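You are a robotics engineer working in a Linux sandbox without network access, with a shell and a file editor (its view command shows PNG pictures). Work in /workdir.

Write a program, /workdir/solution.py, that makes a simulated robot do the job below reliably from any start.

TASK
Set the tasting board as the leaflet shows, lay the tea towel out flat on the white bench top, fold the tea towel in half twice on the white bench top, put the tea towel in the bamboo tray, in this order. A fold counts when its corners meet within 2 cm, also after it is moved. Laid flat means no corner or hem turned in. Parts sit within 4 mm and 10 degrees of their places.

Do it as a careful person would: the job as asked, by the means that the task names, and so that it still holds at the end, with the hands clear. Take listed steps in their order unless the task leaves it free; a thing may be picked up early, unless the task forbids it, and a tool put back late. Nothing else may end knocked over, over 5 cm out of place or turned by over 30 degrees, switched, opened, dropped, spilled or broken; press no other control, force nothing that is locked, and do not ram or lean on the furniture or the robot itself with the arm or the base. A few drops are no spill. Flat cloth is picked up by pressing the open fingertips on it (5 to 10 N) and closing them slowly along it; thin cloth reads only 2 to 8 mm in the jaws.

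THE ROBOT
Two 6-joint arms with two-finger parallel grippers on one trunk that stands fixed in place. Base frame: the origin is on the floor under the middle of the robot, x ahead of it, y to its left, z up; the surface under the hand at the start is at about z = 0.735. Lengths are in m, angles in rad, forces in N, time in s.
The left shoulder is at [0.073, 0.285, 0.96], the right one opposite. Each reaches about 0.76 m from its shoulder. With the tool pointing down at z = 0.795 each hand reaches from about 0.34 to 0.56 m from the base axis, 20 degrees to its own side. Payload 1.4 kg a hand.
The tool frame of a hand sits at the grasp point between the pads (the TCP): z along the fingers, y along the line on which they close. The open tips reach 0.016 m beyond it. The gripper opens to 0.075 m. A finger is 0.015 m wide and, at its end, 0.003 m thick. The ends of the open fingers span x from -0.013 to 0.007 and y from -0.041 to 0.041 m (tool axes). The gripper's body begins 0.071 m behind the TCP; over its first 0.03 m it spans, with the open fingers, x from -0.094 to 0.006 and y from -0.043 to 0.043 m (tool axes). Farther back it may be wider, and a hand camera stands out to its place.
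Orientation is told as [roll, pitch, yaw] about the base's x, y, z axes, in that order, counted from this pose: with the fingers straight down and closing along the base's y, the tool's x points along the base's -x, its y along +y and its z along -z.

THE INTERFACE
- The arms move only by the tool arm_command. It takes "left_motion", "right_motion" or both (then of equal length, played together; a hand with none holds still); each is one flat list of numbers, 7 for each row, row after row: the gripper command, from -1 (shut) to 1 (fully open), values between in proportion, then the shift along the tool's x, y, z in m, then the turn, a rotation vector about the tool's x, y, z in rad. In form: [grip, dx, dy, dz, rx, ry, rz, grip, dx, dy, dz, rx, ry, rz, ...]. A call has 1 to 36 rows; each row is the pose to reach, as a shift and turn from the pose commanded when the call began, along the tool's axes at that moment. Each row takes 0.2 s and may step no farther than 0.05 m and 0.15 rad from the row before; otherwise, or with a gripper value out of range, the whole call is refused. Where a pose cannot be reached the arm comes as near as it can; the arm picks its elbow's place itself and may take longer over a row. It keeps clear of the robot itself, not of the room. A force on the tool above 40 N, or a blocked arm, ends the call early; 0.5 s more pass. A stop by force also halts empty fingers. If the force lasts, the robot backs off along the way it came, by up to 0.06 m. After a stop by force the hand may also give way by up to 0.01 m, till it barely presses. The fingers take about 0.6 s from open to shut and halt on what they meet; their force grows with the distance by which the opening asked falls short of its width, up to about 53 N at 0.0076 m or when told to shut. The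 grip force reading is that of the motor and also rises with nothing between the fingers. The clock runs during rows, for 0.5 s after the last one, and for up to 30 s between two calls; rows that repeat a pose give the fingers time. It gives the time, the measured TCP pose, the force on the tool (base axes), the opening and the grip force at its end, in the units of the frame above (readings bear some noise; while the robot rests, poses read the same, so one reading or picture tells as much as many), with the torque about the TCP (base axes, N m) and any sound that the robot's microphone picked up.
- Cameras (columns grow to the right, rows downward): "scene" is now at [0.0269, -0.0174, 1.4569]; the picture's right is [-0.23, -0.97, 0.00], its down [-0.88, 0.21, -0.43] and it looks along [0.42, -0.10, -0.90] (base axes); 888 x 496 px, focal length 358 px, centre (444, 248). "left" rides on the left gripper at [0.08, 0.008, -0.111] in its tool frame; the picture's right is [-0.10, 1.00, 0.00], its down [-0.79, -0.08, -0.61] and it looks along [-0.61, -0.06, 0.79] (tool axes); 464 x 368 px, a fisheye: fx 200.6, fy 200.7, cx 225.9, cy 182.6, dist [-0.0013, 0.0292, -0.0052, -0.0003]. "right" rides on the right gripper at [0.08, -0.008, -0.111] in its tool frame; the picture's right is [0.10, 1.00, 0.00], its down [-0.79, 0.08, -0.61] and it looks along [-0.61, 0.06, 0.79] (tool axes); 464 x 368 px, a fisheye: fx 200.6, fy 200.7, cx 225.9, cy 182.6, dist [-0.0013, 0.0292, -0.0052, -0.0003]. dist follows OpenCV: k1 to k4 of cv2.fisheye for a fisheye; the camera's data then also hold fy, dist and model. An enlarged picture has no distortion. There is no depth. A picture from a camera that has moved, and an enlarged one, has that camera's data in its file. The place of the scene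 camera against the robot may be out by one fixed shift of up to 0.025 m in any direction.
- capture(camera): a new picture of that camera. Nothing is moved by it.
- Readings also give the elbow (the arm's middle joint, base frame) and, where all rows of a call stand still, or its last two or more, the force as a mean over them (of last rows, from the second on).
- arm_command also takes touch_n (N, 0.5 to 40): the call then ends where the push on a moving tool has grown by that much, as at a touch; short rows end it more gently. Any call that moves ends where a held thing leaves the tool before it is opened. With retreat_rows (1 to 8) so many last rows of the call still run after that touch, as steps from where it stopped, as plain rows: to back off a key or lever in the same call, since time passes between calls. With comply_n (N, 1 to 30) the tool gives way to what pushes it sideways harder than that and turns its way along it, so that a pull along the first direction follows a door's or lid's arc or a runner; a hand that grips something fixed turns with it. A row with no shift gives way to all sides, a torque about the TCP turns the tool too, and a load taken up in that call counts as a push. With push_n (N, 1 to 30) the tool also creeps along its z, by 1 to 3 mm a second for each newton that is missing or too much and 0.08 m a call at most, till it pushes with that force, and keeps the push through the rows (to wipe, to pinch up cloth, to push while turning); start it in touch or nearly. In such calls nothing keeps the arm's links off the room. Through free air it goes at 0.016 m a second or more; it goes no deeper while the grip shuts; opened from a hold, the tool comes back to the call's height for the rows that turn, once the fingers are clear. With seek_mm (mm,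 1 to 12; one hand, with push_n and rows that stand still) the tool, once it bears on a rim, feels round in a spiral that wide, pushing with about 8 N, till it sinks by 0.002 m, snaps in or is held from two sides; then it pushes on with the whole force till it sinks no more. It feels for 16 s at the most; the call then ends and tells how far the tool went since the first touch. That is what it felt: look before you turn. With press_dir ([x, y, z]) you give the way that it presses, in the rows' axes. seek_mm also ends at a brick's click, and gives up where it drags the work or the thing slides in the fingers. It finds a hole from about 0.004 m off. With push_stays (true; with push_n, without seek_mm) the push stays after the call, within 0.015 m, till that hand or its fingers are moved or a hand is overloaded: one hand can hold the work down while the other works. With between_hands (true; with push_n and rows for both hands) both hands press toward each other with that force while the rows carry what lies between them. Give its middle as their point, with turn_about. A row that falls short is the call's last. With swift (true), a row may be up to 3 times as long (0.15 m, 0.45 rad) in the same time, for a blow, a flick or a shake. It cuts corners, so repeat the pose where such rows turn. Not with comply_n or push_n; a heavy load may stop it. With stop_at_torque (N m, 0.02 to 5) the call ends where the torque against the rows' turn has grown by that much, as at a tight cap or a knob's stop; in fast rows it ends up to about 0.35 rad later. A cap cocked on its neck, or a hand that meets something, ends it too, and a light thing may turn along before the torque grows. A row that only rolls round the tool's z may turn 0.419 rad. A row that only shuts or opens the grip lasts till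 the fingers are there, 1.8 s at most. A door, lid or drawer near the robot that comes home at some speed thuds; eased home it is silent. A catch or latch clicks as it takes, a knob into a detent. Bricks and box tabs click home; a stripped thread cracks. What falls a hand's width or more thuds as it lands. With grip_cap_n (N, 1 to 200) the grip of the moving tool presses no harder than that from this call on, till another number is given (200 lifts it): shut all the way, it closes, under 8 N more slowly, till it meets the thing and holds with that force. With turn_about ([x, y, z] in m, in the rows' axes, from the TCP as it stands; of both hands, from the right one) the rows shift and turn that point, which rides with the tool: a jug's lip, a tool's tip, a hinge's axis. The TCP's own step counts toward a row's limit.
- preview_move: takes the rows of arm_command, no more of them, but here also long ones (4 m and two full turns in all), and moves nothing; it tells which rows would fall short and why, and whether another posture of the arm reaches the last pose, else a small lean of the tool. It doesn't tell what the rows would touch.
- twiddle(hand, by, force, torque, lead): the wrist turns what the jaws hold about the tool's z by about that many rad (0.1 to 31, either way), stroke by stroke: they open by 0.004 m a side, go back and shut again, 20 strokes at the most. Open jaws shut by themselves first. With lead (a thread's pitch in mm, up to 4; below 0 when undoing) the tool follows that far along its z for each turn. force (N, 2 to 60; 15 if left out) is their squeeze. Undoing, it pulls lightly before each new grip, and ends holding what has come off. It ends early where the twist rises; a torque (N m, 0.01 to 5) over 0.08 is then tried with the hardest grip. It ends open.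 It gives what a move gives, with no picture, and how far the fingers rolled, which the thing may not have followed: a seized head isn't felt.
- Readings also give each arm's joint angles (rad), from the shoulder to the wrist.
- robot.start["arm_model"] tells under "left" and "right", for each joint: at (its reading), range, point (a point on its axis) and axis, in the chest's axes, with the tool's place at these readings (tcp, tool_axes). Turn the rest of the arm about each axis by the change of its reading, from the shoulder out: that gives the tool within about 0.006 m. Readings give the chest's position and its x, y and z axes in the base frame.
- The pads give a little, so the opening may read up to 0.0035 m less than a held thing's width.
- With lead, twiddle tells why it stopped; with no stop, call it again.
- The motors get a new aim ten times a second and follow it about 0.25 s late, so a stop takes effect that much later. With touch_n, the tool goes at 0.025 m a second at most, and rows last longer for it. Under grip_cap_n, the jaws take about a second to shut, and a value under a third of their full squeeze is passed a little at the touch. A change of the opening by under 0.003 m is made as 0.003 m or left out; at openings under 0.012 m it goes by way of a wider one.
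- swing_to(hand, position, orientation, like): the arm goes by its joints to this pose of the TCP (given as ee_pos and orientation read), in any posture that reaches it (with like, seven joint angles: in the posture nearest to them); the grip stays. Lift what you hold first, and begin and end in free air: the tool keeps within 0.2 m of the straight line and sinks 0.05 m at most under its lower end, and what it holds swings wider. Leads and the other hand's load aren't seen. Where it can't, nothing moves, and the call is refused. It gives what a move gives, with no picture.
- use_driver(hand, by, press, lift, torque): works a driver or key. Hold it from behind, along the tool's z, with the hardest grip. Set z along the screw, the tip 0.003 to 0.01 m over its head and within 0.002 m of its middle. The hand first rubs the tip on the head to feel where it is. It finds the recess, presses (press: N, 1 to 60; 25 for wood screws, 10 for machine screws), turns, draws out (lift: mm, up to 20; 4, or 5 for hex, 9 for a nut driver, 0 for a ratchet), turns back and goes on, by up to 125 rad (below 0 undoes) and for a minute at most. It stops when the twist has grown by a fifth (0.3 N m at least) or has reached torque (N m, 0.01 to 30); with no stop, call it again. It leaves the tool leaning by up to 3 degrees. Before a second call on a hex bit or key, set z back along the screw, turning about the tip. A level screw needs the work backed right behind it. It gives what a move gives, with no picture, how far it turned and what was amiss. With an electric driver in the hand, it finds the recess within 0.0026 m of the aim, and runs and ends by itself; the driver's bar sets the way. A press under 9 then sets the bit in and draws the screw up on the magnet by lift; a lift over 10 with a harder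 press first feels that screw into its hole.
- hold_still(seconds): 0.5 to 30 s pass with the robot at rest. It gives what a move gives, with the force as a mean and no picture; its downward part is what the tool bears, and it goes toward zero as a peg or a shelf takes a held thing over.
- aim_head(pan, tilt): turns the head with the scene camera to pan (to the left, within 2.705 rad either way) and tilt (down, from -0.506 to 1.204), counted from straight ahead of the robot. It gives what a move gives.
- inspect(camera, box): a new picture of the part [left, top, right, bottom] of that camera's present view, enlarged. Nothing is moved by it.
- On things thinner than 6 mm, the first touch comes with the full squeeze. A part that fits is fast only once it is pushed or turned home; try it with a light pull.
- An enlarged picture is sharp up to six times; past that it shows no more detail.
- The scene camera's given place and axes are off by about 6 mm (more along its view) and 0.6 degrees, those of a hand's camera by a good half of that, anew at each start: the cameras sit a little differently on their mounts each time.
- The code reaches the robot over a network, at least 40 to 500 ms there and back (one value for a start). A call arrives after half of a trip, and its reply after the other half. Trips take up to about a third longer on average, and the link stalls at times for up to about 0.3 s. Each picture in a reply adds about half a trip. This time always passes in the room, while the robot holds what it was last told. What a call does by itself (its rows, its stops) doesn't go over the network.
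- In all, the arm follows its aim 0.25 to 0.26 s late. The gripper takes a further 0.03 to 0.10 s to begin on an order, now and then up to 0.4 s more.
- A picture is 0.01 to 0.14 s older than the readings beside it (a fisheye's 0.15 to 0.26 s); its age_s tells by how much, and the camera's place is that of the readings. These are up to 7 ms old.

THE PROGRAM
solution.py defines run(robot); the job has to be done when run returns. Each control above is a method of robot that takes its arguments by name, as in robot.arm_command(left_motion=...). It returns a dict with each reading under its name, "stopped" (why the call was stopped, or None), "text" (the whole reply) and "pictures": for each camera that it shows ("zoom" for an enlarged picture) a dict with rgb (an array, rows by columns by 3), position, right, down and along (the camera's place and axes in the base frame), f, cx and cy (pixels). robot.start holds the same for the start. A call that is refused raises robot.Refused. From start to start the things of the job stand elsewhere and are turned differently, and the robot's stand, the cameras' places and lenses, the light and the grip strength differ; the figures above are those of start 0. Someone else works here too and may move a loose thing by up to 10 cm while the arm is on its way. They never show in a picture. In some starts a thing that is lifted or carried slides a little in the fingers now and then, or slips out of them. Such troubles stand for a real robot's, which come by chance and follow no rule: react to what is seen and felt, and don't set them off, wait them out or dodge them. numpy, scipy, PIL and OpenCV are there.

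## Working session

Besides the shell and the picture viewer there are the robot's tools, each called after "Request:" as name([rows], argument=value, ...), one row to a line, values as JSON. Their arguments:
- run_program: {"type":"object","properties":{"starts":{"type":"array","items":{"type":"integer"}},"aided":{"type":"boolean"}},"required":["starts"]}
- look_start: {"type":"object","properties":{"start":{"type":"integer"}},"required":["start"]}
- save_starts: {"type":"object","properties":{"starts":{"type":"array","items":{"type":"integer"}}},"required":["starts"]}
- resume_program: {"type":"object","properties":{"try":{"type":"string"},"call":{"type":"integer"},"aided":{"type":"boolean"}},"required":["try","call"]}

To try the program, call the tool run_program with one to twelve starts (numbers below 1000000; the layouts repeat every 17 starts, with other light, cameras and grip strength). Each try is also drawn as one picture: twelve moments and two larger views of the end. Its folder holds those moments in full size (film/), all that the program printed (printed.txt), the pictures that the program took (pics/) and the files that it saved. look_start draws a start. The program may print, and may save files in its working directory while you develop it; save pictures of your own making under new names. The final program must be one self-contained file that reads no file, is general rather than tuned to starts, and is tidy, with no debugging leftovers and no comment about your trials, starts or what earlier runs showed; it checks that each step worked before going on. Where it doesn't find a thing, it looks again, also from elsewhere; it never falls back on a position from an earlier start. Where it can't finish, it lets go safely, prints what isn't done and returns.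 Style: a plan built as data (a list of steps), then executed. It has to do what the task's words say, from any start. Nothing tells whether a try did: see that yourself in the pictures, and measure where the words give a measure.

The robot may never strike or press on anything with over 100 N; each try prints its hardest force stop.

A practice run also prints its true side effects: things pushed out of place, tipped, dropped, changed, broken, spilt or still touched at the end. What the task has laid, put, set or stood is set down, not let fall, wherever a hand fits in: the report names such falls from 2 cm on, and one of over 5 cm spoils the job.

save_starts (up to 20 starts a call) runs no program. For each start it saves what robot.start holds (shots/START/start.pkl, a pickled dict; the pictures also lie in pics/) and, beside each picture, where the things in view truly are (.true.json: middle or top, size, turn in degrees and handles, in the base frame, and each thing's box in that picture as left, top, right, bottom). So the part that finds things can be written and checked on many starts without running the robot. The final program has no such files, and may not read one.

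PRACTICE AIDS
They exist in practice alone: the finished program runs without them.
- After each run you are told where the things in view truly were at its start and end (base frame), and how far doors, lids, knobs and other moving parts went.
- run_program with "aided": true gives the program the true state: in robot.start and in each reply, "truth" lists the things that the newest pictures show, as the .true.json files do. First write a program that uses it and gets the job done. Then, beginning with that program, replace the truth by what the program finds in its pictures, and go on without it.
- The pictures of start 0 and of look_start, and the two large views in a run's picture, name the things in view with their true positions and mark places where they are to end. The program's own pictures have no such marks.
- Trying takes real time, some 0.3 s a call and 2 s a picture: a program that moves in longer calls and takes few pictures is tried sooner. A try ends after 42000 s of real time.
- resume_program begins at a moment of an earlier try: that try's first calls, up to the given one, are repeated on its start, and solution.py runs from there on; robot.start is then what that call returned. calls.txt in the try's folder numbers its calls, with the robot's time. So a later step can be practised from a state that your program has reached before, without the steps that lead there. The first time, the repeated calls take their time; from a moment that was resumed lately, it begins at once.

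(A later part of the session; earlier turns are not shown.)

```bash
cd /workdir; cat src/a_base.py src/b_arm.py
```

```text
"""Sets the tasting board, then spreads, folds and puts away the tea towel."""
import contextlib
import itertools
import math
import re
from collections import namedtuple

import cv2
import numpy as np
from scipy import ndimage
from scipy.optimize import minimize
from scipy.spatial.transform import Rotation

# ---------------------------------------------------------------- geometry

UP = np.array([0.0, 0.0, 1.0])
TOOL_DOWN = np.diag([-1.0, 1.0, -1.0])
BENCH_Z = 0.735


class Trouble(Exception):
    """A step can't go on as it is."""


class Undone(Trouble):
    """What the steps before should have left is not there."""


class Pose(namedtuple("Pose", "p R")):
    """A place and axes; a @ b chains two poses, a(points) maps points."""

    def __matmul__(self, other):
        return Pose(self.p + self.R @ other.p, self.R @ other.R)

    def __call__(self, points):
        return np.asarray(points, float) @ self.R.T + self.p

    def inverse(self):
        return Pose(-self.R.T @ self.p, self.R.T)

    def shifted(self, by):
        return Pose(self.p + by, self.R)

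    def at_height(self, z):
        return Pose(at(self.p, z), self.R)

    def toward(self, other, share):
        return Pose(self.p + share * (other.p - self.p), self.R @ rot(share * rotvec(self.R.T @ other.R)))

    @property
    def yaw(self):
        return bearing(self.R[:, 0])


def norm(v):
    return np.linalg.norm(v, axis=-1)


def unit(v):
    v = np.asarray(v, float)
    return v / np.maximum(norm(v), 1e-12)[..., None]


def at(xy, z):
    return np.array([xy[0], xy[1], z], float)


def lifted(xy, z):
    xy = np.asarray(xy, float)[..., :2]
    return np.concatenate([xy, np.broadcast_to(z, xy.shape[:-1])[..., None]], -1)


def rot(v):
    return cv2.Rodrigues(np.asarray(v, float))[0]


def rotvec(R):
    return Rotation.from_matrix(R).as_rotvec()


def turn_between(a, b):
    """The smallest rotation that takes direction a to direction b."""
    axis = np.cross(a, b)
    return rot(unit(axis) * math.atan2(norm(axis), a @ b))


def wrap(angle):
    return (angle + np.pi) % (2 * np.pi) - np.pi


def heading(angle):
    return np.stack([np.cos(angle), np.sin(angle)], -1)


def bearing(v):
    return math.atan2(v[1], v[0])


def across(v):
    return np.array([-v[1], v[0]])


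def upright(p, yaw=0.0):
    return Pose(np.asarray(p, float), rot(UP * yaw))


def tool_axes(yaw, lean=0.0, roll=0.0):
    """Fingers down, then leaning forward toward the heading yaw."""
    return rot(UP * yaw) @ rot([0, -lean, 0]) @ rot([roll, 0, 0]) @ TOOL_DOWN


def floats(values):
    return [float(v) for v in values]
# ---------------------------------------------------------------- the arms

SIDES = {"left": 1.0, "right": -1.0}
OTHER = {"left": "right", "right": "left"}
JOINT_LOW = np.array([-2.583, -1.536, 0.035, -1.536, 0.035, -2.059])
JOINT_HIGH = np.array([3.019, 2.059, 3.054, 1.536, 3.107, 2.059])
JOINT_STIFFNESS = np.array([80.0, 80.0, 80.0, 10.0, 10.0, 10.0])
JOINT_DRAG = np.array([0.004, 0.013, 0.011, 0.007, 0.006, 0.006])  # how far friction holds a joint back
UPPER_ARM, FOREARM, FOREARM_BEND = 0.264, math.hypot(0.06, 0.245), math.atan2(0.06, 0.245)
FULL_OPENING, TIP = 0.075, 0.016
FALLS_SHORT = re.compile(r"(left|right) hand out of reach.*?row (\d+).*?short by ([\d.]+) m")
# Balls (x, y, z, radius) in the tool's axes that the robot keeps off its own body.
HULL = np.array([[0.083, 0, -0.135, 0.019], [-0.011, 0.039, -0.045, 0.03], [-0.011, -0.039, -0.045, 0.03],
                 [-0.07, 0.017, -0.079, 0.05], [-0.07, -0.017, -0.079, 0.05], [-0.044, 0, -0.168, 0.059]])


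def shoulder(hand):
    return np.array([0.06, 0.3 * SIDES[hand], 0.96])


def joints_for(hand, pose):
    """The elbow-up joint angles for a pose of the tool; out of reach, those of the stretched arm."""
    side, x, z = SIDES[hand], pose.R[:, 0], pose.R[:, 2]
    wrist = pose.p - 0.1664 * z - 0.044 * x - shoulder(hand)
    swing = bearing(wrist)
    c, s = math.cos(swing), math.sin(swing)
    pitch = math.atan2(z[0] * c + z[1] * s, z[2]) % (2 * math.pi)
    out = wrist[0] * c + wrist[1] * s - 0.074 * math.sin(pitch) - 0.02
    up = wrist[2] - 0.074 * math.cos(pitch)
    cosine = (out * out + up * up - UPPER_ARM ** 2 - FOREARM ** 2) / (2 * UPPER_ARM * FOREARM)
    bend = math.acos(min(max(cosine, -1), 1))
    lift = math.atan2(out, up) - math.atan2(FOREARM * math.sin(bend), UPPER_ARM + FOREARM * math.cos(bend))
    elbow = bend + FOREARM_BEND
    axis = np.array([c * math.cos(pitch), s * math.cos(pitch), -math.sin(pitch)])
    return np.array([-side * swing, lift, elbow, wrap(pitch - lift - elbow),
                     math.acos(min(max(side * (z[0] * s - z[1] * c), -1), 1)),
                     side * math.atan2(axis @ pose.R[:, 1], axis @ x)])


def slack(hand, pose):
    """How easily an arm takes a pose: 0 at the end of its reach or of a joint's range, 1 and more with ease."""
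    q = joints_for(hand, pose)
    spare = (UPPER_ARM + FOREARM) * (1 - math.cos((q[2] - FOREARM_BEND) / 2))
    return min((q - JOINT_LOW).min() / 0.2, (JOINT_HIGH - q).min() / 0.2, (spare - 0.004) / 0.03)


def body_gap(hand, pose):
    """How far a hand is from where the robot would stop it short of its base or the arm's mount."""
    points = pose(HULL[:, :3])
    outside = np.abs(points - [0, 0, 0.5]) - [0.16, 0.43, 0.372]
    base = norm(np.maximum(outside, 0)) + np.minimum(outside.max(-1), 0)
    mount = np.hypot(norm((points - shoulder(hand))[:, :2]), np.maximum(points[:, 2] - 1.0, 0)) - 0.059
    return (np.minimum(base, mount) - HULL[:, 3]).min()


def arm_at(hand, q):
    """The tool's pose, the joints' places and the joints' axes at these angles."""
    s = SIDES[hand]
    points = np.array([[0.06, 0.3 * s, 0.92], [0.08, 0.3 * s, 0.96], [0.08, 0.3 * s, 1.224], [0.02, 0.3 * s, 1.469],
                       [0.02, 0.3 * s, 1.543], [0.02, 0.3 * s, 1.543], [0.064, 0.1336 * s, 1.543]])
    axes = np.array([[0, 0, -s], [0, 1, 0], [0, 1, 0], [0, 1, 0], [-s, 0, 0], [0, 1, 0]])
    R = np.array([[1, 0, 0], [0, 0, -s], [0, s, 0]])
    for j in range(6):
        turn = rot(axes[j] * q[j])
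        points[j + 1:] = (points[j + 1:] - points[j]) @ turn.T + points[j]
        axes[j + 1:] = axes[j + 1:] @ turn.T
        R = turn @ R
    return Pose(points[6], R), points[:6], axes


def wrist_axes(hand, pose):
    """The directions about which the wrist's three joints turn the tool."""
    z = pose.R[:, 2]
    pitch = at(across(heading(bearing(pose([-0.044, 0, -0.1664]) - shoulder(hand)))), 0)
    return np.array([pitch, unit(np.cross(pitch, z)), z])


def wind_up(hand, q, force):
    """The joints' extra lead that makes the tool press with this force."""
    tool, points, axes = arm_at(hand, q)
    return np.cross(axes, tool.p - points) @ force / JOINT_STIFFNESS


def rows_between(a, b, pace, turn):
    return max(1, math.ceil(norm(b.p - a.p) / pace), math.ceil(norm(rotvec(a.R.T @ b.R)) / turn))


class Stopped(Trouble):
    """The robot ended a move early."""


class Rig:
    """The robot, with moves that make up for the friction in its soft joints and for its readings' errors.

    Poses are as the scene camera has the room; readings and aims are as the robot has them."""

    def __init__(self, robot):
        self.robot = robot
        self.state = dict(robot.start)
        self.aim = {hand: self.reading(hand) for hand in SIDES}
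        self.opening = {hand: self.width(hand) for hand in SIDES}
        self.drag = {hand: np.zeros(6) for hand in SIDES}
        self.offset = {hand: np.zeros(3) for hand in SIDES}
        self.twist = {hand: np.zeros(3) for hand in SIDES}
        self.friction = {hand: JOINT_DRAG for hand in SIDES}
        self.unsure = set()  # the hands whose aims the robot may have changed
        self.camera_shift = {camera: np.zeros(3) for camera in ("scene", *SIDES)}

    def call(self, tool, **arguments):
        try:
            reply = getattr(self.robot, tool)(**arguments)
        except self.robot.Refused as refusal:
            raise Trouble(f"{tool} was refused: {refusal}") from None
        self.state.update(reply)
        return reply

    def reading(self, hand):
        turn = Rotation.from_euler("xyz", self.state[hand + "_orientation"]).as_matrix()
        return Pose(np.array(self.state[hand + "_ee_pos"], float), turn @ TOOL_DOWN)

    def wrist_error(self, hand, reading):
        return rot(self.twist[hand] @ wrist_axes(hand, reading))

    def pose(self, hand):
        reading = self.reading(hand)
        return Pose(reading.p + self.offset[hand], self.wrist_error(hand, reading) @ reading.R)

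    def as_read(self, hand, pose):
        reading = pose
        for _ in range(2):
            reading = Pose(pose.p - self.offset[hand], self.wrist_error(hand, reading).T @ pose.R)
        return reading

    def slack(self, hand, pose):
        pose = self.as_read(hand, pose)
        return min(slack(hand, pose), (body_gap(hand, pose) - 0.012) / 0.015)

    def can_go(self, routes):
        """Whether the robot would take the hands through these poses together."""
        legs, motions = max(map(len, routes.values())), {}
        for hand, way in routes.items():
            poses = [way[min(leg, len(way) - 1)] for leg in np.unique(np.linspace(0, legs - 1, 36).round().astype(int))]
            turn, rows = np.zeros(3), []
            for step in (self.aim[hand].inverse() @ self.as_read(hand, pose) for pose in poses):
                short = rotvec(step.R)
                turn = min(short, short - 2 * np.pi * unit(short), key=lambda each: norm(each - turn))
                rows += [0.0, *step.p, *turn]
            motions[hand + "_motion"] = floats(rows)
        try:
            text = self.robot.preview_move(**motions)["text"]
            dbg("PREVIEW", text[:300] if "fall short" in text else "ok")
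            return "fall short" not in text
        except self.robot.Refused:
            return True

    def width(self, hand):
        return self.state[hand + "_gripper_width"]

    def elbow_up(self, hand):
        """Whether the arm stands in the posture that the moves here reckon with."""
        angles = np.delete(self.state[hand + "_joint angles"], 2)
        return np.abs(angles - joints_for(hand, self.reading(hand))).max() < 0.15

    def lead(self, hand):
        return joints_for(hand, self.aim[hand]) - joints_for(hand, self.reading(hand))

    def view(self, camera, picture, white=None):
        view = View(picture, white, self.camera_shift[camera])
        if camera in SIDES:
            view.pose = self.pose(camera) @ self.reading(camera).inverse() @ view.pose
        return view

    def look(self, camera):
        if camera in SIDES:
            self.call("hold_still", seconds=0.5)
        return self.view(camera, self.call("capture", camera=camera)["pictures"][camera])

    def zoom(self, camera, view, points):
        reply = self.call("inspect", camera=camera, box=view.box_round(points))
        return self.view(camera, reply["pictures"]["zoom"], view.white)

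    def shift_camera(self, camera, views, by):
        """Corrects a camera's given place, for these views and from now on."""
        self.camera_shift[camera] = self.camera_shift[camera] + views[0].pose.R.T @ by
        for view in views:
            view.pose = view.pose.shifted(by)

    def register(self, hand, views, seen, known):
        """Corrects a hand's pose and its camera's views so that a thing seen by it is where it is known to be."""
        change = known @ seen.inverse()
        tool, reading = change @ self.pose(hand), self.reading(hand)
        self.offset[hand] = tool.p - reading.p
        self.twist[hand] = np.linalg.solve(wrist_axes(hand, reading).T, rotvec(tool.R @ reading.R.T))
        for view in views:
            view.pose = change @ view.pose

    def swing(self, hand, pose):
        pose = self.as_read(hand, pose)
        angles = Rotation.from_matrix(pose.R @ TOOL_DOWN).as_euler("xyz")
        like = np.insert(joints_for(hand, pose), 2, 0.0)
        reply = self.call("swing_to", hand=hand, position=floats(pose.p), orientation=floats(angles), like=floats(like))
        self.aim[hand] = self.reading(hand) if reply["stopped"] else pose
        self.drag[hand] = np.clip(self.lead(hand), -JOINT_DRAG, JOINT_DRAG)
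        if reply["stopped"]:
            raise Stopped(reply["stopped"])
        self.unsure.discard(hand)

    def play(self, rows, **options):
        """Sends rows of (aim, opening) to one hand or both; goes on past a row that the robot misses by a little."""
        while any(rows.values()):
            motions = {}
            for hand in rows:
                steps = [(self.aim[hand].inverse() @ aim, opening) for aim, opening in rows[hand][:36]]
                motions[hand + "_motion"] = floats(
                    v for step, opening in steps
                    for v in (np.clip(2 * opening / FULL_OPENING - 1, -1, 1), *step.p, *rotvec(step.R)))
            reply = self.call("arm_command", **motions, **options)
            short = {hand: (int(row), float(by)) for hand, row, by in FALLS_SHORT.findall(reply["text"])}
            count = min([len(steps)] + [row for row, _ in short.values()])
            failure = reply["stopped"] or next((f"the {hand} hand's way is out of reach" for hand in short
                                                if short[hand][1] > 0.012), None)
            for hand in rows:
                before = rows[hand][count - 2][0] if count > 1 else self.aim[hand]
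                aim, self.opening[hand] = rows[hand][count - 1]
                if hand in short:
                    aim = aim.toward(before, min(short[hand][1] / max(norm(aim.p - before.p), 1e-4), 1.0))
                self.aim[hand] = self.reading(hand) if failure else aim
            if failure or short:
                self.unsure.update(rows)
            if failure:
                raise Stopped(failure)
            rows = self.spaced({hand: each[count:] for hand, each in rows.items()}, options.get("swift", False))

    def move(self, routes, opening=None, pace=0.03, turn=0.11, press=0.0, then_press=0.0):
        """Takes hands from where they are through poses; they may press down all the way, or at its end.

        The pace, in m a row, may be given for each leg."""
        legs = range(max(map(len, routes.values())))
        paces = np.broadcast_to(pace, len(legs))
        routes = {hand: [self.reading(hand)] + [self.as_read(hand, way[min(leg, len(way) - 1)]) for leg in legs]
                  for hand, way in routes.items()}
        counts = [max(rows_between(*way[leg:leg + 2], paces[leg], turn) for way in routes.values()) for leg in legs]
        rows = {}
        for hand, way in routes.items():
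            poses = [way[leg].toward(way[leg + 1], (k + 1) / counts[leg]) for leg in legs for k in range(counts[leg])]
            q, drag, aims = joints_for(hand, way[0]), self.drag[hand], []
            for pose in poses:
                last, q = q, joints_for(hand, pose)
                drag = np.clip(drag + 8 * (q - last), -JOINT_DRAG, JOINT_DRAG)
                aims.append(self.ahead(hand, pose, drag + wind_up(hand, q, -press * UP) if press else drag))
            if then_press:
                aims.append(self.ahead(hand, poses[-1], drag + wind_up(hand, q, -then_press * UP)))
            self.drag[hand] = drag
            goal = self.opening[hand] if opening is None else opening
            rows[hand] = list(zip(aims, np.linspace(self.opening[hand], goal, len(aims) + 1)[1:]))
        swift = bool(paces.max() > 0.05)
        self.play(self.spaced(rows, swift), **({"swift": True} if swift else {}))

    @staticmethod
    def ahead(hand, pose, lead):
        """The aim that lies ahead of a pose by these joint angles."""
        q = joints_for(hand, pose)
        return arm_at(hand, q + lead)[0] @ (arm_at(hand, q)[0].inverse() @ pose)

    def spaced(self, rows, swift=False):
        """The rows, with more put in where a step would be too long."""
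        result, last = {hand: [] for hand in rows}, {hand: self.aim[hand] for hand in rows}
        longest = np.array([0.049, 0.148]) * (3 if swift else 1)
        for row in zip(*rows.values()):
            count = max(rows_between(last[hand], aim, *longest) for hand, (aim, _) in zip(rows, row))
            for hand, (aim, opening) in zip(rows, row):
                result[hand] += [(last[hand].toward(aim, (k + 1) / count), opening) for k in range(count)]
                last[hand] = aim
        return result

    def settle(self, hand, pose, sink=False, press=0.0):
        """Backs a hand off and brings it down onto a pose close by; with sink, it only goes on down, and may press.

        Each joint turns the same way every time, so that its friction and play repeat."""
        pose = self.as_read(hand, pose)
        rise = joints_for(hand, pose.shifted(0.007 * UP)) - joints_for(hand, pose)
        way = np.where(rise < -1e-5, -1.0, 1.0)
        lead, back = -way * self.friction[hand], rise + 0.006 * way
        if sink:
            aims = [self.ahead(hand, self.reading(hand).toward(pose, share), lead) for share in (0.25, 0.5, 0.75, 1)]
            if press:
                aims.append(self.ahead(hand, pose, lead + wind_up(hand, joints_for(hand, pose), -press * UP)))
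        else:
            leads = [back + 1.5 * way * JOINT_DRAG] * 2 + [lead + share * back for share in (1, 0.6, 0.3, 0)]
            aims = [self.ahead(hand, pose, each) for each in leads]
        self.play(self.spaced({hand: [(aim, self.opening[hand]) for aim in aims]}))
        self.drag[hand] = -way * JOINT_DRAG
        if not sink:
            felt = np.clip(-way * self.lead(hand), -0.03, 0.045)
            self.friction[hand] = 0.35 * self.friction[hand] + 0.65 * felt

    def grip(self, hands, opening, rows=1, **options):
        self.play({hand: [(self.aim[hand], w) for w in np.linspace(self.opening[hand], opening, rows + 1)[1:]]
                   for hand in hands}, **options)
```

```bash
cd /workdir; cat src/h_cloth.py src/i_hands.py
```

```text
# ---------------------------------------------------------------- seeing the towel

TOWEL_SIDE = 0.292
SQUARE = np.array([[-1, -1], [1, -1], [1, 1], [-1, 1]])  # near right, far right, far left, near left

# Where the towel falls short of lying flat: the point that it should reach, the way out to there, how far that is,
# and at a corner how much of its tip is missing or stands up.
Gap = namedtuple("Gap", "point way size cut")
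# A point of the towel's outline, the directions of its two legs, and how much it looks like a corner of the hem.
Corner = namedtuple("Corner", "point back ahead trust index")


def cloth_points(view, bench):
    """The places on the bench that the towel covers in a picture by the scene camera."""
    chart = Chart(WORK_MIDDLE, 0.75, 0.004)
    mask = (chart.draw(view, is_cloth(view)) > 0.5) & (beyond_edge(bench, BENCH_HALF, chart.points) < 0.02)
    found = blobs(closed(opened(mask, 1), 3), 0.003 / chart.cell ** 2)
    if not found:
        raise Trouble("the tea towel isn't in view")
    return chart.points[found[0]]


def fit_line(points):
    """The middle of points, the direction of their line from the first to the last, and their spread about it."""
    middle = points.mean(0)
    _, spread, axes = np.linalg.svd(points - middle, full_matrices=False)
    return middle, axes[0] * np.sign(axes[0] @ (points[-1] - points[0])), spread[1] / math.sqrt(len(points))


def cross(a, b):
    return a[..., 0] * b[..., 1] - a[..., 1] * b[..., 0]


class Cloth:
    """The towel in an enlarged picture, drawn from above. line: its outline, counterclockwise, 1 mm a step."""

    def __init__(self, view, points, z=BENCH_Z + 0.001):
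        low, high = points.min(0), points.max(0)
        self.chart = chart = Chart((low + high) / 2, (high - low).max() / 2 + 0.04, 0.001, z)
        teal = chart.draw(view, np.maximum(view.teal, 0))
        self.mask = ndimage.binary_fill_holes(blobs(teal > 0.4 * np.median(teal[opened(teal > 0.05, 2)]), 100)[0])
        self.shade = np.log(chart.draw(view, view.light) + 0.02)
        self.depth = ndimage.distance_transform_edt(self.mask).astype(np.float32) * chart.cell
        self.area = self.mask.sum() * chart.cell ** 2
        self.middle = chart.points[self.mask].mean(0)[:2]
        line = ndimage.gaussian_filter1d(chart.place(outline(self.mask)), 1.2, axis=0, mode="wrap")
        if cv2.contourArea(line.astype(np.float32), True) < 0:
            line = line[::-1]
        run = np.concatenate([[0], np.cumsum(norm(np.roll(line, -1, 0) - line))])
        steps = np.arange(0, run[-1], 0.001)
        self.line = np.stack([np.interp(steps, run[:-1], column, period=run[-1]) for column in line.T], 1)

    def inset(self, point, depth):
        """The nearest place to a point that lies so far inside the outline."""
        places = self.chart.points[np.abs(self.depth - depth) < self.chart.cell][:, :2]
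        return places[np.argmin(norm(places - point))]

    def depth_at(self, points):
        return self.chart.read(self.depth, points)

    def edge_toward(self, point, way):
        """Where the outline is met, going this way from a point inside it."""
        points = point + np.outer(np.arange(0, TOWEL_SIDE, 0.0005), way)
        return points[np.argmax(self.depth_at(points) < 0.0005)]

    def stretch(self, first, last):
        """The outline's points from one index to another."""
        return self.line[np.arange(first, last, 1 if last > first else -1) % len(self.line)]

    def corners(self):
        """The points where the outline turns sharply outward."""
        back, ahead = (unit(np.roll(self.line, k, 0) - self.line) for k in (10, -10))
        angles = np.arctan2(cross(ahead, back), np.sum(ahead * back, 1)) % (2 * np.pi)
        sharpest = (angles == ndimage.minimum_filter1d(angles, 25, mode="wrap")) & (angles < 2.5)
        return [max((self.corner_at(index, *legs) for legs in itertools.permutations((30, 30, 12), 2)), key=lambda c: c.trust)
                for index in np.flatnonzero(sharpest)]

    def corner_at(self, index, behind, before):
        """A hem's corner is square and sharp, has straight legs and lies flat, so that it is evenly lit."""
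        a, back, bent_a = fit_line(self.stretch(index - 3, index - behind))
        b, ahead, bent_b = fit_line(self.stretch(index + 3, index + before))
        tip = self.line[index]
        angle = math.atan2(cross(ahead, back), ahead @ back)
        meeting = a + back * cross(b - a, ahead) / cross(back, ahead) if 0.3 < angle < 2.6 else tip + 0.01
        wedge = np.linspace(0.25e-3, 1e-3, 8)
        shade = self.chart.read(self.shade, tip + wedge[:, None, None] * behind * back + wedge[:, None] * before * ahead)
        flaws = np.array([(angle - np.pi / 2) / 0.2, (bent_a + bent_b) / 0.0014, norm(meeting - tip) / 0.003,
                          shade.std() / 0.06, float(behind != before)])
        return Corner(meeting if norm(meeting - tip) < 0.004 else tip, back, ahead, 1 / (1 + flaws @ flaws / 2), index)

    def bow(self, a, b):
        """How far the outline from one corner on to another strays from the straight line between them."""
        points = self.stretch(a.index, a.index + (b.index - a.index) % len(self.line))
        return np.abs(cross(points - a.point, unit(b.point - a.point))).max()

    def edge_near(self, point, reach):
        """The outline round a point, with that point as its origin."""
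        along = lifted(unit(np.roll(self.line, -3, 0) - np.roll(self.line, 3, 0)), 0.0)
        edge = Edge(lifted(self.line - point[:2], 0.0), along, np.cross(along, UP), "teal", 0.03)
        return part_of(edge, (norm(edge.points) < reach) & (np.arange(len(along)) % 3 == 0))

    def box(self):
        """The smallest rectangle round the outline: its corners, counterclockwise."""
        corners = cv2.boxPoints(cv2.minAreaRect(self.line.astype(np.float32))).astype(float)
        return corners if cv2.contourArea(corners.astype(np.float32), True) > 0 else corners[::-1]

    def quad(self):
        """The corners, counterclockwise, where the lines along the outline's four sides meet."""
        box, lines = self.box(), []
        for a, b in zip(box, np.roll(box, -1, 0)):
            share, inset = (self.line - a) @ (b - a) / norm(b - a) ** 2, cross(unit(b - a), self.line - a)
            points = self.line[(np.abs(share - 0.5) < 0.38) & (inset < 0.03)].astype(np.float32)
            fit = cv2.fitLine(points, cv2.DIST_L1, 0, 1e-5, 1e-4)[:, 0] if len(points) > 20 else [*unit(b - a), *a]
            lines.append(np.reshape(fit, (2, 2)).astype(float))
        return np.array([p + u * cross(q - p, v) / cross(u, v) for (u, p), (v, q) in zip(np.roll(lines, 1, 0), lines)])

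    def square(self, yaw, turned_in=None):
        """The corners that the towel would have if it lay flat, in the order of SQUARE for a heading near yaw.

        turned_in is the number of a side whose hem is known to be turned in."""
        points, box = self.line[::5], self.box()
        yaw += wrap(4 * (bearing(box[1] - box[0]) - yaw)) / 4

        def corners(values):
            turn, shear = yaw + 5 * values[2], 3 * values[3]
            return values[:2] + TOWEL_SIDE / 2 * SQUARE @ [heading(turn + shear), heading(turn + np.pi / 2 - shear)]

        def cost(values):
            outside = -insets(corners(values), points)
            touch = np.exp(-(outside.max(0) / 0.004) ** 2) * (outside.argmax(0) != turned_in)
            return (np.clip(outside.max(0) / 0.004 - 0.5, 0, 3) ** 2 - touch).mean() + (values[3] / 0.05) ** 2

        starts = [np.append(box[np.argmax(box @ offset)] - offset, [0, 0]) for offset in corners(np.zeros(4))]
        fits = [minimize(cost, start, method="Nelder-Mead", options={
            "initial_simplex": start + 0.005 * np.eye(5, 4), "xatol": 2e-4, "fatol": 1e-3}) for start in starts]
        return corners(min(fits, key=lambda fit: fit.fun).x)

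    def gaps(self, square):
        """The gaps at the four corners of a square, then at three stretches of each of its sides."""
        gaps, sides = [], unit(np.roll(square, -1, 0) - square)
        for point, before, after in zip(square, np.roll(sides, 1, 0), sides):
            nearest, axes = self.line[np.argmin(norm(self.line - point))], np.array([before, -after])
            reached = (self.line[norm(self.line - nearest) < 0.03] @ axes.T).max(0)
            shade = self.shade[(norm(self.chart.points[..., :2] - nearest) < 0.022) & (self.depth > 0.002)]
            cut = max(self.misses([np.linalg.solve(axes, reached)])[0], min(0.055 * shade.std(), 0.013))
            gaps.append(Gap(point, unit(point - nearest + 0.012 * unit(before - after)), self.shortfalls([point])[0], cut))
        for middle, side in zip(middles_of(square), sides):
            for point in middle + np.outer([-0.075, 0.0, 0.075], side):
                size = np.median(self.shortfalls(point + np.outer(np.linspace(-0.04, 0.04, 9), side)))
                gaps.append(Gap(point, -across(side), size, 0.0))
        return gaps

    def shortfalls(self, points):
        """How far points lie outside the outline."""
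        return self.misses(points) * (self.depth_at(np.asarray(points)) < 0.0005)

    def misses(self, points):
        """How far points lie from the outline."""
        return norm(np.asarray(points)[:, None] - self.line).min(1)


def sides_of(polygon):
    return norm(np.roll(polygon, -1, 0) - polygon)


def middles_of(polygon):
    return (polygon + np.roll(polygon, -1, 0)) / 2


def insets(polygon, points):
    """How far points lie inside each side of a counterclockwise polygon."""
    return cross(unit(np.roll(polygon, -1, 0) - polygon)[:, None], points - polygon[:, None])
# ---------------------------------------------------------------- holding cloth

LAYER = 0.0018  # what a pinched layer reads in the jaws
BACK = 0.006  # how far a pinch goes back inward as it is set down
SLIP = 1.15  # how much farther the fingers turn than the towel that they press on
LOWEST_VIEW = 0.055  # a camera nearer to the bench than this sees the towel too nearly edge-on
HOLDING_BALLS = hand_balls(0.02)
CLOTH_LEANS = (0.0, 0.12, 0.25, 0.38, 0.5, 0.62, 0.72, 0.8)
MORE_DIP = (0.0, 0.04, -0.03)  # for the first, second and third try at a pinch

# A place to pinch: the spot between the open fingertips, the way from the inner finger to the outer one, the opening,
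# what a turn from the best way costs, how much farther inward the hand stands when it is shut, the angle by which the
# outer finger is the lower one, and the opening at which the fingers stop pressing.
Nip = namedtuple("Nip", "spot way opening cost slide dip gathered", defaults=(0.0, 0.0, 0.0, 0.0))
Pinch = namedtuple("Pinch", "ease nip tool")


def tips_at(point, R):
    """The tool's pose with the lowest edge of its fingertips at a point."""
    return Pose(np.asarray(point, float) - tips_of(Pose(np.zeros(3), R)), R)


def tips_of(pose):
    return pose([0.0065 * np.clip(-4 * pose.R[2, 0], -1, 1), 0, TIP])


def when_shut(nip, tool):
    return tool.shifted(at(-nip.slide * nip.way, 0))


def pinch_options(job, room, hand, nips):
    """The ways for a hand to pinch at one of these nips, the best first."""
    balls, options = hand_balls(nips[0].opening), []
    for nip, half, lean in itertools.product(nips, (0, np.pi), CLOTH_LEANS):
        yaw, dip = wrap(bearing(nip.way) + np.pi / 2 + half), nip.dip + (nip.dip > 0) * MORE_DIP[job.misses[hand] % 3]
        tool = tips_at(at(nip.spot, BENCH_Z + 0.001), rot(at(dip * across(nip.way), 0)) @ tool_axes(yaw, lean))
        reach = min(job.rig.slack(hand, tool), job.rig.slack(hand, when_shut(nip, tool)) if nip.slide else np.inf)
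        reach = min(reach, job.rig.slack(hand, tool.shifted(0.05 * UP)) + 0.15) / 0.6 if reach > 0 else 0.0
        clear = room.gap(tool, balls) / 0.012 if reach > 0 else 0.0
        if clear > 0.1:
            cost = 0.4 * lean ** 2 + nip.cost + 0.12 * abs(wrap(yaw - facing_out(hand, nip.spot)))
            cost += sum(0.3 for who, tried in job.failed
                        if who == hand and norm(tried.p - tool.p) < 0.015 and norm(rotvec(tried.R.T @ tool.R)) < 0.2)
            options.append(Pinch(min(reach, clear, 1.0) - cost, nip, tool))
    return sorted(options, key=lambda option: -option.ease)


def plan_pinches(job, nips, tray_open=False):
    """The best pinches among these nips (by hand) that leave the arms room for each other; None if there are none."""
    if not all(nips.values()):
        return None
    room, balls = Room(job.blocks(tray_open=tray_open)), hand_balls(0.05)
    options = [pinch_options(job, room, hand, each)[:24] for hand, each in nips.items()]
    best = (-np.inf, None)
    for choice in sorted(itertools.product(*options), key=lambda pinches: -sum(each.ease for each in pinches)):
        ease, pinches = sum(each.ease for each in choice), dict(zip(nips, choice))
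        if ease <= best[0]:
            break
        gap = 1.0 if len(choice) == 1 else min(
            arms_gap({hand: each.tool for hand, each in pinches.items()}, balls),
            arms_gap({hand: when_shut(each.nip, each.tool) for hand, each in pinches.items()}, HOLDING_BALLS))
        if gap > 0.004:
            best = max(best, (ease - 30 * max(0.03 - gap, 0), pinches), key=lambda option: option[0])
    return best[1]


def ease_of(pinches):
    return min(each.ease for each in pinches.values()) if pinches else -9.0


def can_pinch(job, pinches):
    """Whether the robot would bring the hands to these pinches and let them press."""
    return job.rig.can_go({hand: job.way_to(hand, each.tool) + [each.tool.shifted(by * UP) for by in (0.04, 0.0, -0.02)]
                           for hand, each in pinches.items()})


def checked_pinches(job, nips):
    """The best pinches among these nips that the robot would make; None if there are none."""
    for _ in range(4):
        pinches = plan_pinches(job, nips)
        if not pinches or can_pinch(job, pinches):
            return pinches
        alone = [hand for hand, each in pinches.items() if not can_pinch(job, {hand: each})]
        job.failed += [(hand, pinches[hand].tool) for hand in alone or pinches]
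    return None


def easiest_pinch(job, nips):
    """The best pinch among these nips for either hand, with the other one out of the way; None if there is none."""
    hands = sorted(SIDES, key=lambda hand: -ease_of(plan_pinches(job, {hand: nips})))
    for hand in hands:
        job.park([OTHER[hand]])
        pinches = checked_pinches(job, {hand: nips})
        if pinches:
            return pinches
    return None


def camera_height(tool):
    return tool([0.08, 0, -0.111])[2] - BENCH_Z


def lies_low(job, cloth):
    """Whether the towel is folded or nearly spread out, and not in a heap."""
    return bool(job.folds) or cloth.area > 0.7 * TOWEL_SIDE ** 2


def sight_cloth(job, hand, cloth, spot, shift):
    """Sets a hand right by the towel's outline round a spot, as both cameras see it; a flat towel also tells its tilt."""
    if camera_height(job.rig.pose(hand)) < LOWEST_VIEW:
        return
    reach, tilt = (0.32, 0.01) if lies_low(job, cloth) else (0.08, 0.004)
    view, edge, known = job.hand_view(hand), cloth.edge_near(spot, reach), upright(at(spot, cloth.chart.z))
    hidden = job.finger_mask(hand, view) + opened((view.light < 0.3) & ~is_cloth(view), 2)
    fit = fit_pose([view], lambda eye, _: [edge], known, [*shift, tilt, tilt, 0.015], [0.014, 0.009, 0.005, 0.003],
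                   [hidden], near=0.002)
    dbg("cloth seen", hand, (fit.pose.p - known.p) * 1e3, np.degrees(rotvec(fit.pose.R)), fit.share)
    if fit.share > 0.45:
        job.rig.register(hand, [view], fit.pose, known)


def find_fingertip(view, cloud):
    """How far a finger, given as points round it, stands from there in a picture from above, and how well it shows."""
    tip = cloud[:4].mean(0)
    chart = Chart(tip, 0.04, 0.0005, tip[2])
    finger, away = chart.draw(view, view.covered([cloud], 0)) > 0.5, norm(chart.points - tip)
    inside, around = finger & (away < 0.016), ~finger & (away < 0.016)
    dark = chart.draw(view, (view.teal < 0.78 * np.percentile(view.teal, 90)) & (view.light < 0.6))
    score = cv2.filter2D(dark, -1, inside / inside.sum() - around / around.sum()) * (away < 0.02)
    _, best, _, cell = cv2.minMaxLoc(score)
    return at(chart.place(cell) - tip[:2], 0), best


def sight_tips(job, hand):
    """Sets a hand right by its nearer fingertip as the scene camera sees it; False if that doesn't show."""
    rig = job.rig
    clouds = [rig.pose(hand)(cloud) for cloud in finger_clouds(rig.width(hand) - 0.002)]  # the rim mirrors the towel
    cloud = min(clouds, key=lambda each: norm(each[0] - job.scene.pose.p))
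    shift, score = find_fingertip(rig.zoom("scene", job.scene, cloud[0] + 0.06 * np.concatenate([np.eye(3), -np.eye(3)])), cloud)
    dbg("tip seen", hand, shift * 1e3, score)
    if score > 0.7:
        rig.offset[hand] = rig.offset[hand] + shift
    return score > 0.7


def sight_close(job, hand, cloth, spot, height_slack):
    """Sets a hand right that is close over the towel."""
    if not (lies_low(job, cloth) and sight_tips(job, hand)):
        sight_cloth(job, hand, cloth, spot, [0.005, 0.005, height_slack])


def tune(job, hand):
    """Has a hand look at the tray or the board, unless it has been set right by one of them."""
    if hand in job.sighted:
        return
    slab = min((slab for slab in (job.tray, job.board) if slab), key=lambda s: norm((s.p - shoulder(hand))[:2]))
    yaw = facing_out(hand, slab.p)
    pose = Pose(at(slab.p[:2] - 0.06 * heading(yaw), 0.87), tool_axes(yaw, 0.1))
    job.come_to({hand: drawn_in(job.rig, hand, pose, 0.4)}, 0.05)
    view = job.hand_view(hand)
    if slab is job.tray:
        job.sight_tray(hand, view)
    else:
        job.sight_board(hand, view, job.on_board())


def push_on(rig, ways, **options):
    """Moves hands through poses, going on where the robot stops because cloth has left the fingers."""
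    for _ in range(4):
        try:
            return rig.move(ways, **options)
        except Stopped as stop:
            if "left the" not in str(stop):
                raise
        hand, way = next(iter(ways.items()))
        passed = np.argmin([norm(pose.p - rig.pose(hand).p) for pose in way])
        ways = {hand: way[min(passed + 1, len(way) - 1):] for hand, way in ways.items()}
        options["pace"] = np.min(options.get("pace", 0.03))
    raise Trouble("the cloth keeps catching on the fingers")


def sweep(rig, shifts, opening, rows):
    """Opens or shuts fingers that press on the cloth while the hands shift along it."""
    starts, done = {hand: (rig.reading(hand), rig.lead(hand), rig.opening[hand]) for hand in shifts}, 0
    for _ in range(4):
        try:
            return rig.play(rig.spaced({
                hand: [(rig.ahead(hand, pose.shifted(share * at(shifts[hand], 0)), lead), width + share * (opening - width))
                       for share in np.arange(done + 1, rows + 1) / rows] for hand, (pose, lead, width) in starts.items()}))
        except Stopped as stop:
            if "left the" not in str(stop):
                raise
        share = min((rig.width(hand) - width) / (opening - width or 1.0) for hand, (_, _, width) in starts.items())
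        done = int(np.clip(share * rows, done, rows - 1))
    raise Trouble("the cloth keeps catching on the fingers")


def come_over(job, cloth, pinches):
    """Brings hands over their pinches, and sets them right by the towel."""
    rig = job.rig
    opening = max(each.nip.opening for each in pinches.values())
    job.come_to({hand: drawn_in(rig, hand, each.tool.shifted(max(0.035, 0.095 - camera_height(each.tool)) * UP), 0.05)
                 for hand, each in pinches.items()}, opening)
    for hand, each in pinches.items():
        if each.nip.opening < opening:
            rig.grip([hand], each.nip.opening)
        sight_cloth(job, hand, cloth, each.nip.spot, [0.007, 0.007, 0.003])


def press_on(job, cloth, pinches, force, within, layers=1):
    """Sets the fingertips down on the towel by eye, within so much of their spots, and presses."""
    rig = job.rig
    come_over(job, cloth, pinches)
    push_on(rig, {hand: [each.tool.shifted(0.018 * UP)] for hand, each in pinches.items()}, pace=0.012)
    for hand, each in pinches.items():
        spot, tool, bias = each.nip.spot, each.tool.shifted(0.001 * (layers - 1) * UP), np.zeros(3)
        for more in (2, 1, 0):
            for _ in range(4):
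                rig.settle(hand, tool.shifted(bias + (0.006 + 0.002 * layers) * UP))
                sight_close(job, hand, cloth, spot, 0.002)
                dbg("hover", hand, (rig.pose(hand).p - tool.p - bias) * 1e3)
                if norm((rig.pose(hand).p - tool.p - bias)[:2]) < within:
                    break
            rig.settle(hand, rig.pose(hand).at_height(tool.p[2]), sink=True, press=force)
            sunk = tool.p[2] - rig.pose(hand).p[2]
            if rig.state[hand + "_contact_force"][2] > 4:
                rig.offset[hand] = rig.offset[hand] + sunk * UP
            sight_close(job, hand, cloth, spot, 0.0005)
            miss = at(rig.pose(hand).p - tool.p, 0)
            dbg("pressed", hand, sunk * 1e3, (rig.pose(hand).p - tool.p) * 1e3, rig.state[hand + "_contact_force"])
            if not more or abs(miss[:2] @ each.nip.way) < 1.2 * within and norm(miss) < 2 * within:
                break
            bias = bias - 0.5 * miss
            push_on(rig, {hand: [rig.pose(hand).shifted(0.008 * UP)]})
    dbg("TRUE", "pressed")


def pinch(job, cloth, pinches, force, within, layers=1):
    """Presses the open fingertips on the towel, shuts them along it and lifts them a little."""
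    rig = job.rig
    job.failed += [(hand, each.tool) for hand, each in pinches.items()]
    press_on(job, cloth, pinches, force, within, layers)
    slides = {hand: each.nip.slide * each.nip.way for hand, each in pinches.items()}
    job.outer = {hand: np.sign(each.tool.R[:2, 1] @ each.nip.way) for hand, each in pinches.items() if each.nip.slide}
    gathered = min(each.nip.gathered for each in pinches.values())
    sweep(rig, {hand: -slide for hand, slide in slides.items()}, gathered, V["rows"])
    if gathered:
        dbg("TRUE", "gathered", V["peek"] and [job.hand_view(h) and 0 for h in pinches])
        push_on(rig, {hand: [rig.pose(hand).shifted(V["rise"] * UP)] for hand in pinches}, opening=0.0, press=V["press2"])
    rig.grip(pinches, 0.0, rows=2, grip_cap_n=200)
    dbg("TRUE", "shut")
    for hand in pinches:
        job.misses[hand] = (job.misses[hand] + 1) * (rig.width(hand) < 0.35 * LAYER)
    if any(job.misses[hand] for hand in pinches):
        sweep(rig, {hand: 1.2 * slide for hand, slide in slides.items()}, min(each.nip.opening for each in pinches.values()), 8)
        lift_off(job, pinches)
        raise Trouble("the fingers didn't catch the towel")
    job.turned_over = False
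    haul(job, {hand: [rig.pose(hand).shifted(0.015 * UP)] for hand in pinches}, pace=0.008)
    dbg("TRUE", "lifted")
    del job.failed[-len(pinches):]


def haul(job, ways, **options):
    """Moves hands that hold the towel, and checks that they still do."""
    push_on(job.rig, ways, **options)
    if min(job.rig.width(hand) for hand in ways) < 0.35 * LAYER:
        raise Trouble("the fingers don't hold the towel")


HOLDING_TRIALS = sorted((abs(tilt) + 2 * abs(turn), tilt, turn)
                        for tilt in np.arange(-4, 12) * 0.12 for turn in np.arange(-5, 6) * 0.25)


def holding_at(job, room, hand, point, R, limit=np.inf):
    """The strain and the pose of a hand with its fingertips at a point and axes as like R as the arm can have them."""
    axis, best = -at(across(heading(facing_out(hand, point))), 0), (limit, None)
    for cost, tilt, turn in HOLDING_TRIALS:
        if cost >= best[0]:
            break
        pose = tips_at(point, rot(axis * tilt) @ rot(UP * turn) @ R)
        cost += 3 * max(0.5 - job.rig.slack(hand, pose), 0)
        if cost < best[0]:
            low = (pose(HOLDING_BALLS[:, :3])[:, 2] - HOLDING_BALLS[:, 3])[HOLDING_BALLS[:, 2] < -0.04].min()
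            cost += 150 * (max(0.012 - room.gap(pose, HOLDING_BALLS), 0) + max(BENCH_Z + 0.014 - low, 0))
            best = min(best, (cost, pose), key=lambda option: option[0])
    return best


def along(job, points, axes):
    """Ways (by hand) for fingertips that go through points, with axes like these."""
    room = Room(job.blocks(tray_open=True))
    return {hand: [holding_at(job, room, hand, point, axes[hand])[1] for point in points[hand]] for hand in points}


def release(job, slides, opening):
    """Opens the fingers as they slide on, and lifts them clear."""
    rig = job.rig
    push_on(rig, {hand: [rig.pose(hand).shifted(at(slide, 0))] for hand, slide in slides.items()}, opening=opening, pace=0.008)
    rig.grip(slides, opening, rows=2)
    dbg("TRUE", "opened")
    lift_off(job, slides)


def lift_off(job, hands):
    rig, job.outer = job.rig, {}
    up = {hand: job.over(hand, rig.pose(hand), rig.pose(hand).p[2] + 0.05, 0.02) for hand in hands}
    push_on(rig, {hand: [up[hand], aside] for hand, aside in job.parted(up).items()}, pace=0.015)


def free_stroke(job, hand, shift, opening):
    """As much of a level shift as a hand has room and reach for."""
    room, balls, pose = Room(job.blocks(tray_open=True)), hand_balls(opening), job.rig.pose(hand)
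    return next((by for by in np.linspace(at(shift, 0), 0, 12)
                 if room.gap(pose.shifted(by), balls) > 0.004 and job.rig.slack(hand, pose.shifted(by)) > 0), np.zeros(3))


def smooth_out(job, hands, opening, onward, back=BACK):
    """Undoes the pinches: presses them on the bench and opens the fingers as they stroke outward and draw the towel on."""
    rig = job.rig
    outward = {hand: job.outer[hand] * unit(rig.pose(hand).R[:2, 1]) for hand in hands}
    down = {hand: rig.pose(hand).shifted(at(-back * way, BENCH_Z + 0.001 - tips_of(rig.pose(hand))[2]))
            for hand, way in outward.items()}
    rig.move({hand: [pose] for hand, pose in down.items()}, pace=0.007, then_press=5.0)
    dbg("TRUE", "down")
    sweep(rig, {hand: free_stroke(job, hand, (opening / 2 + back + 0.004) * way + onward, opening)
                for hand, way in outward.items()}, opening, 8)
    dbg("TRUE", "opened")
    lift_off(job, outward)


def upper_side(pose):
    """The way from the lower finger of a tilted hand to the upper one."""
    return pose.R[:, 1] * np.clip(pose.R[2, 1] / 0.2, -1, 1)


def slip_out(job, hands, steps, opening):
    """Lifts the upper finger of tilted hands off the towel and draws the lower one out from under it, by these steps."""
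    rig = job.rig
    push_on(rig, {hand: [rig.pose(hand).shifted(upper_side(rig.pose(hand)) * opening / 2)] for hand in hands},
            opening=opening, pace=0.004)
    rig.grip(hands, opening, rows=3)
    dbg("TRUE", "opened")
    poses = {hand: rig.pose(hand) for hand in hands}
    push_on(rig, along(job, {hand: tips_of(pose) + np.array(steps) for hand, pose in poses.items()},
                       {hand: pose.R for hand, pose in poses.items()}), pace=0.01)
    dbg("TRUE", "out")
    lift_off(job, hands)


def slide_towel(job, cloth, layers, moves):
    """Presses the open fingertips on the towel's middle and slides it by the easiest of these turns and goals."""
    rig, room, balls, box = job.rig, Room(job.blocks(tray_open=True)), hand_balls(FULL_OPENING), cloth.box()
    middle, long = cloth.middle, np.argmax(sides_of(box))
    if cloth.depth_at(middle) < 0.03:
        middle = cloth.inset(middle, min(0.03, 0.9 * cloth.depth.max()))
    nips = [Nip(middle, heading(bearing(box[long - 3] - box[long]) + angle), FULL_OPENING, 0.3 * abs(angle))
            for angle in np.arange(-1, 3) * np.pi / 4]
    options = []
    for hand in SIDES:
        for each, (turn, goal) in itertools.product(pinch_options(job, room, hand, nips), moves):
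            way = [upright(at(middle + share * (goal - cloth.middle), 0), share * SLIP * turn) @ each.tool.shifted(at(-middle, 0))
                   for share in (0.25, 0.5, 0.75, 1.0)]
            ease = min(min(rig.slack(hand, pose) / 0.6, room.gap(pose, balls) / 0.012) for pose in way)
            options.append((min(ease, 1.0) + each.ease if ease > 0 else -np.inf, hand, each, way, turn))
    ease, hand, each, way, turn = max(options, key=lambda option: option[0], default=[-np.inf] * 5)
    if ease == -np.inf:
        raise Trouble("the towel's middle is out of reach")
    dbg("slide", hand, ease, turn, middle, way[-1].p, tool_yaw(each.tool))
    press_on(job, cloth, {hand: each}, 7.0, 0.012, layers)
    push_on(rig, {hand: [pose.at_height(rig.pose(hand).p[2]) for pose in way]}, pace=0.01, turn=0.08, press=7.0)
    dbg("TRUE", "slid", rig.state[hand + "_contact_force"])
    lift_off(job, [hand])
    job.folds, job.turned_over = [heading(bearing(way) + turn) for way in job.folds], False
```

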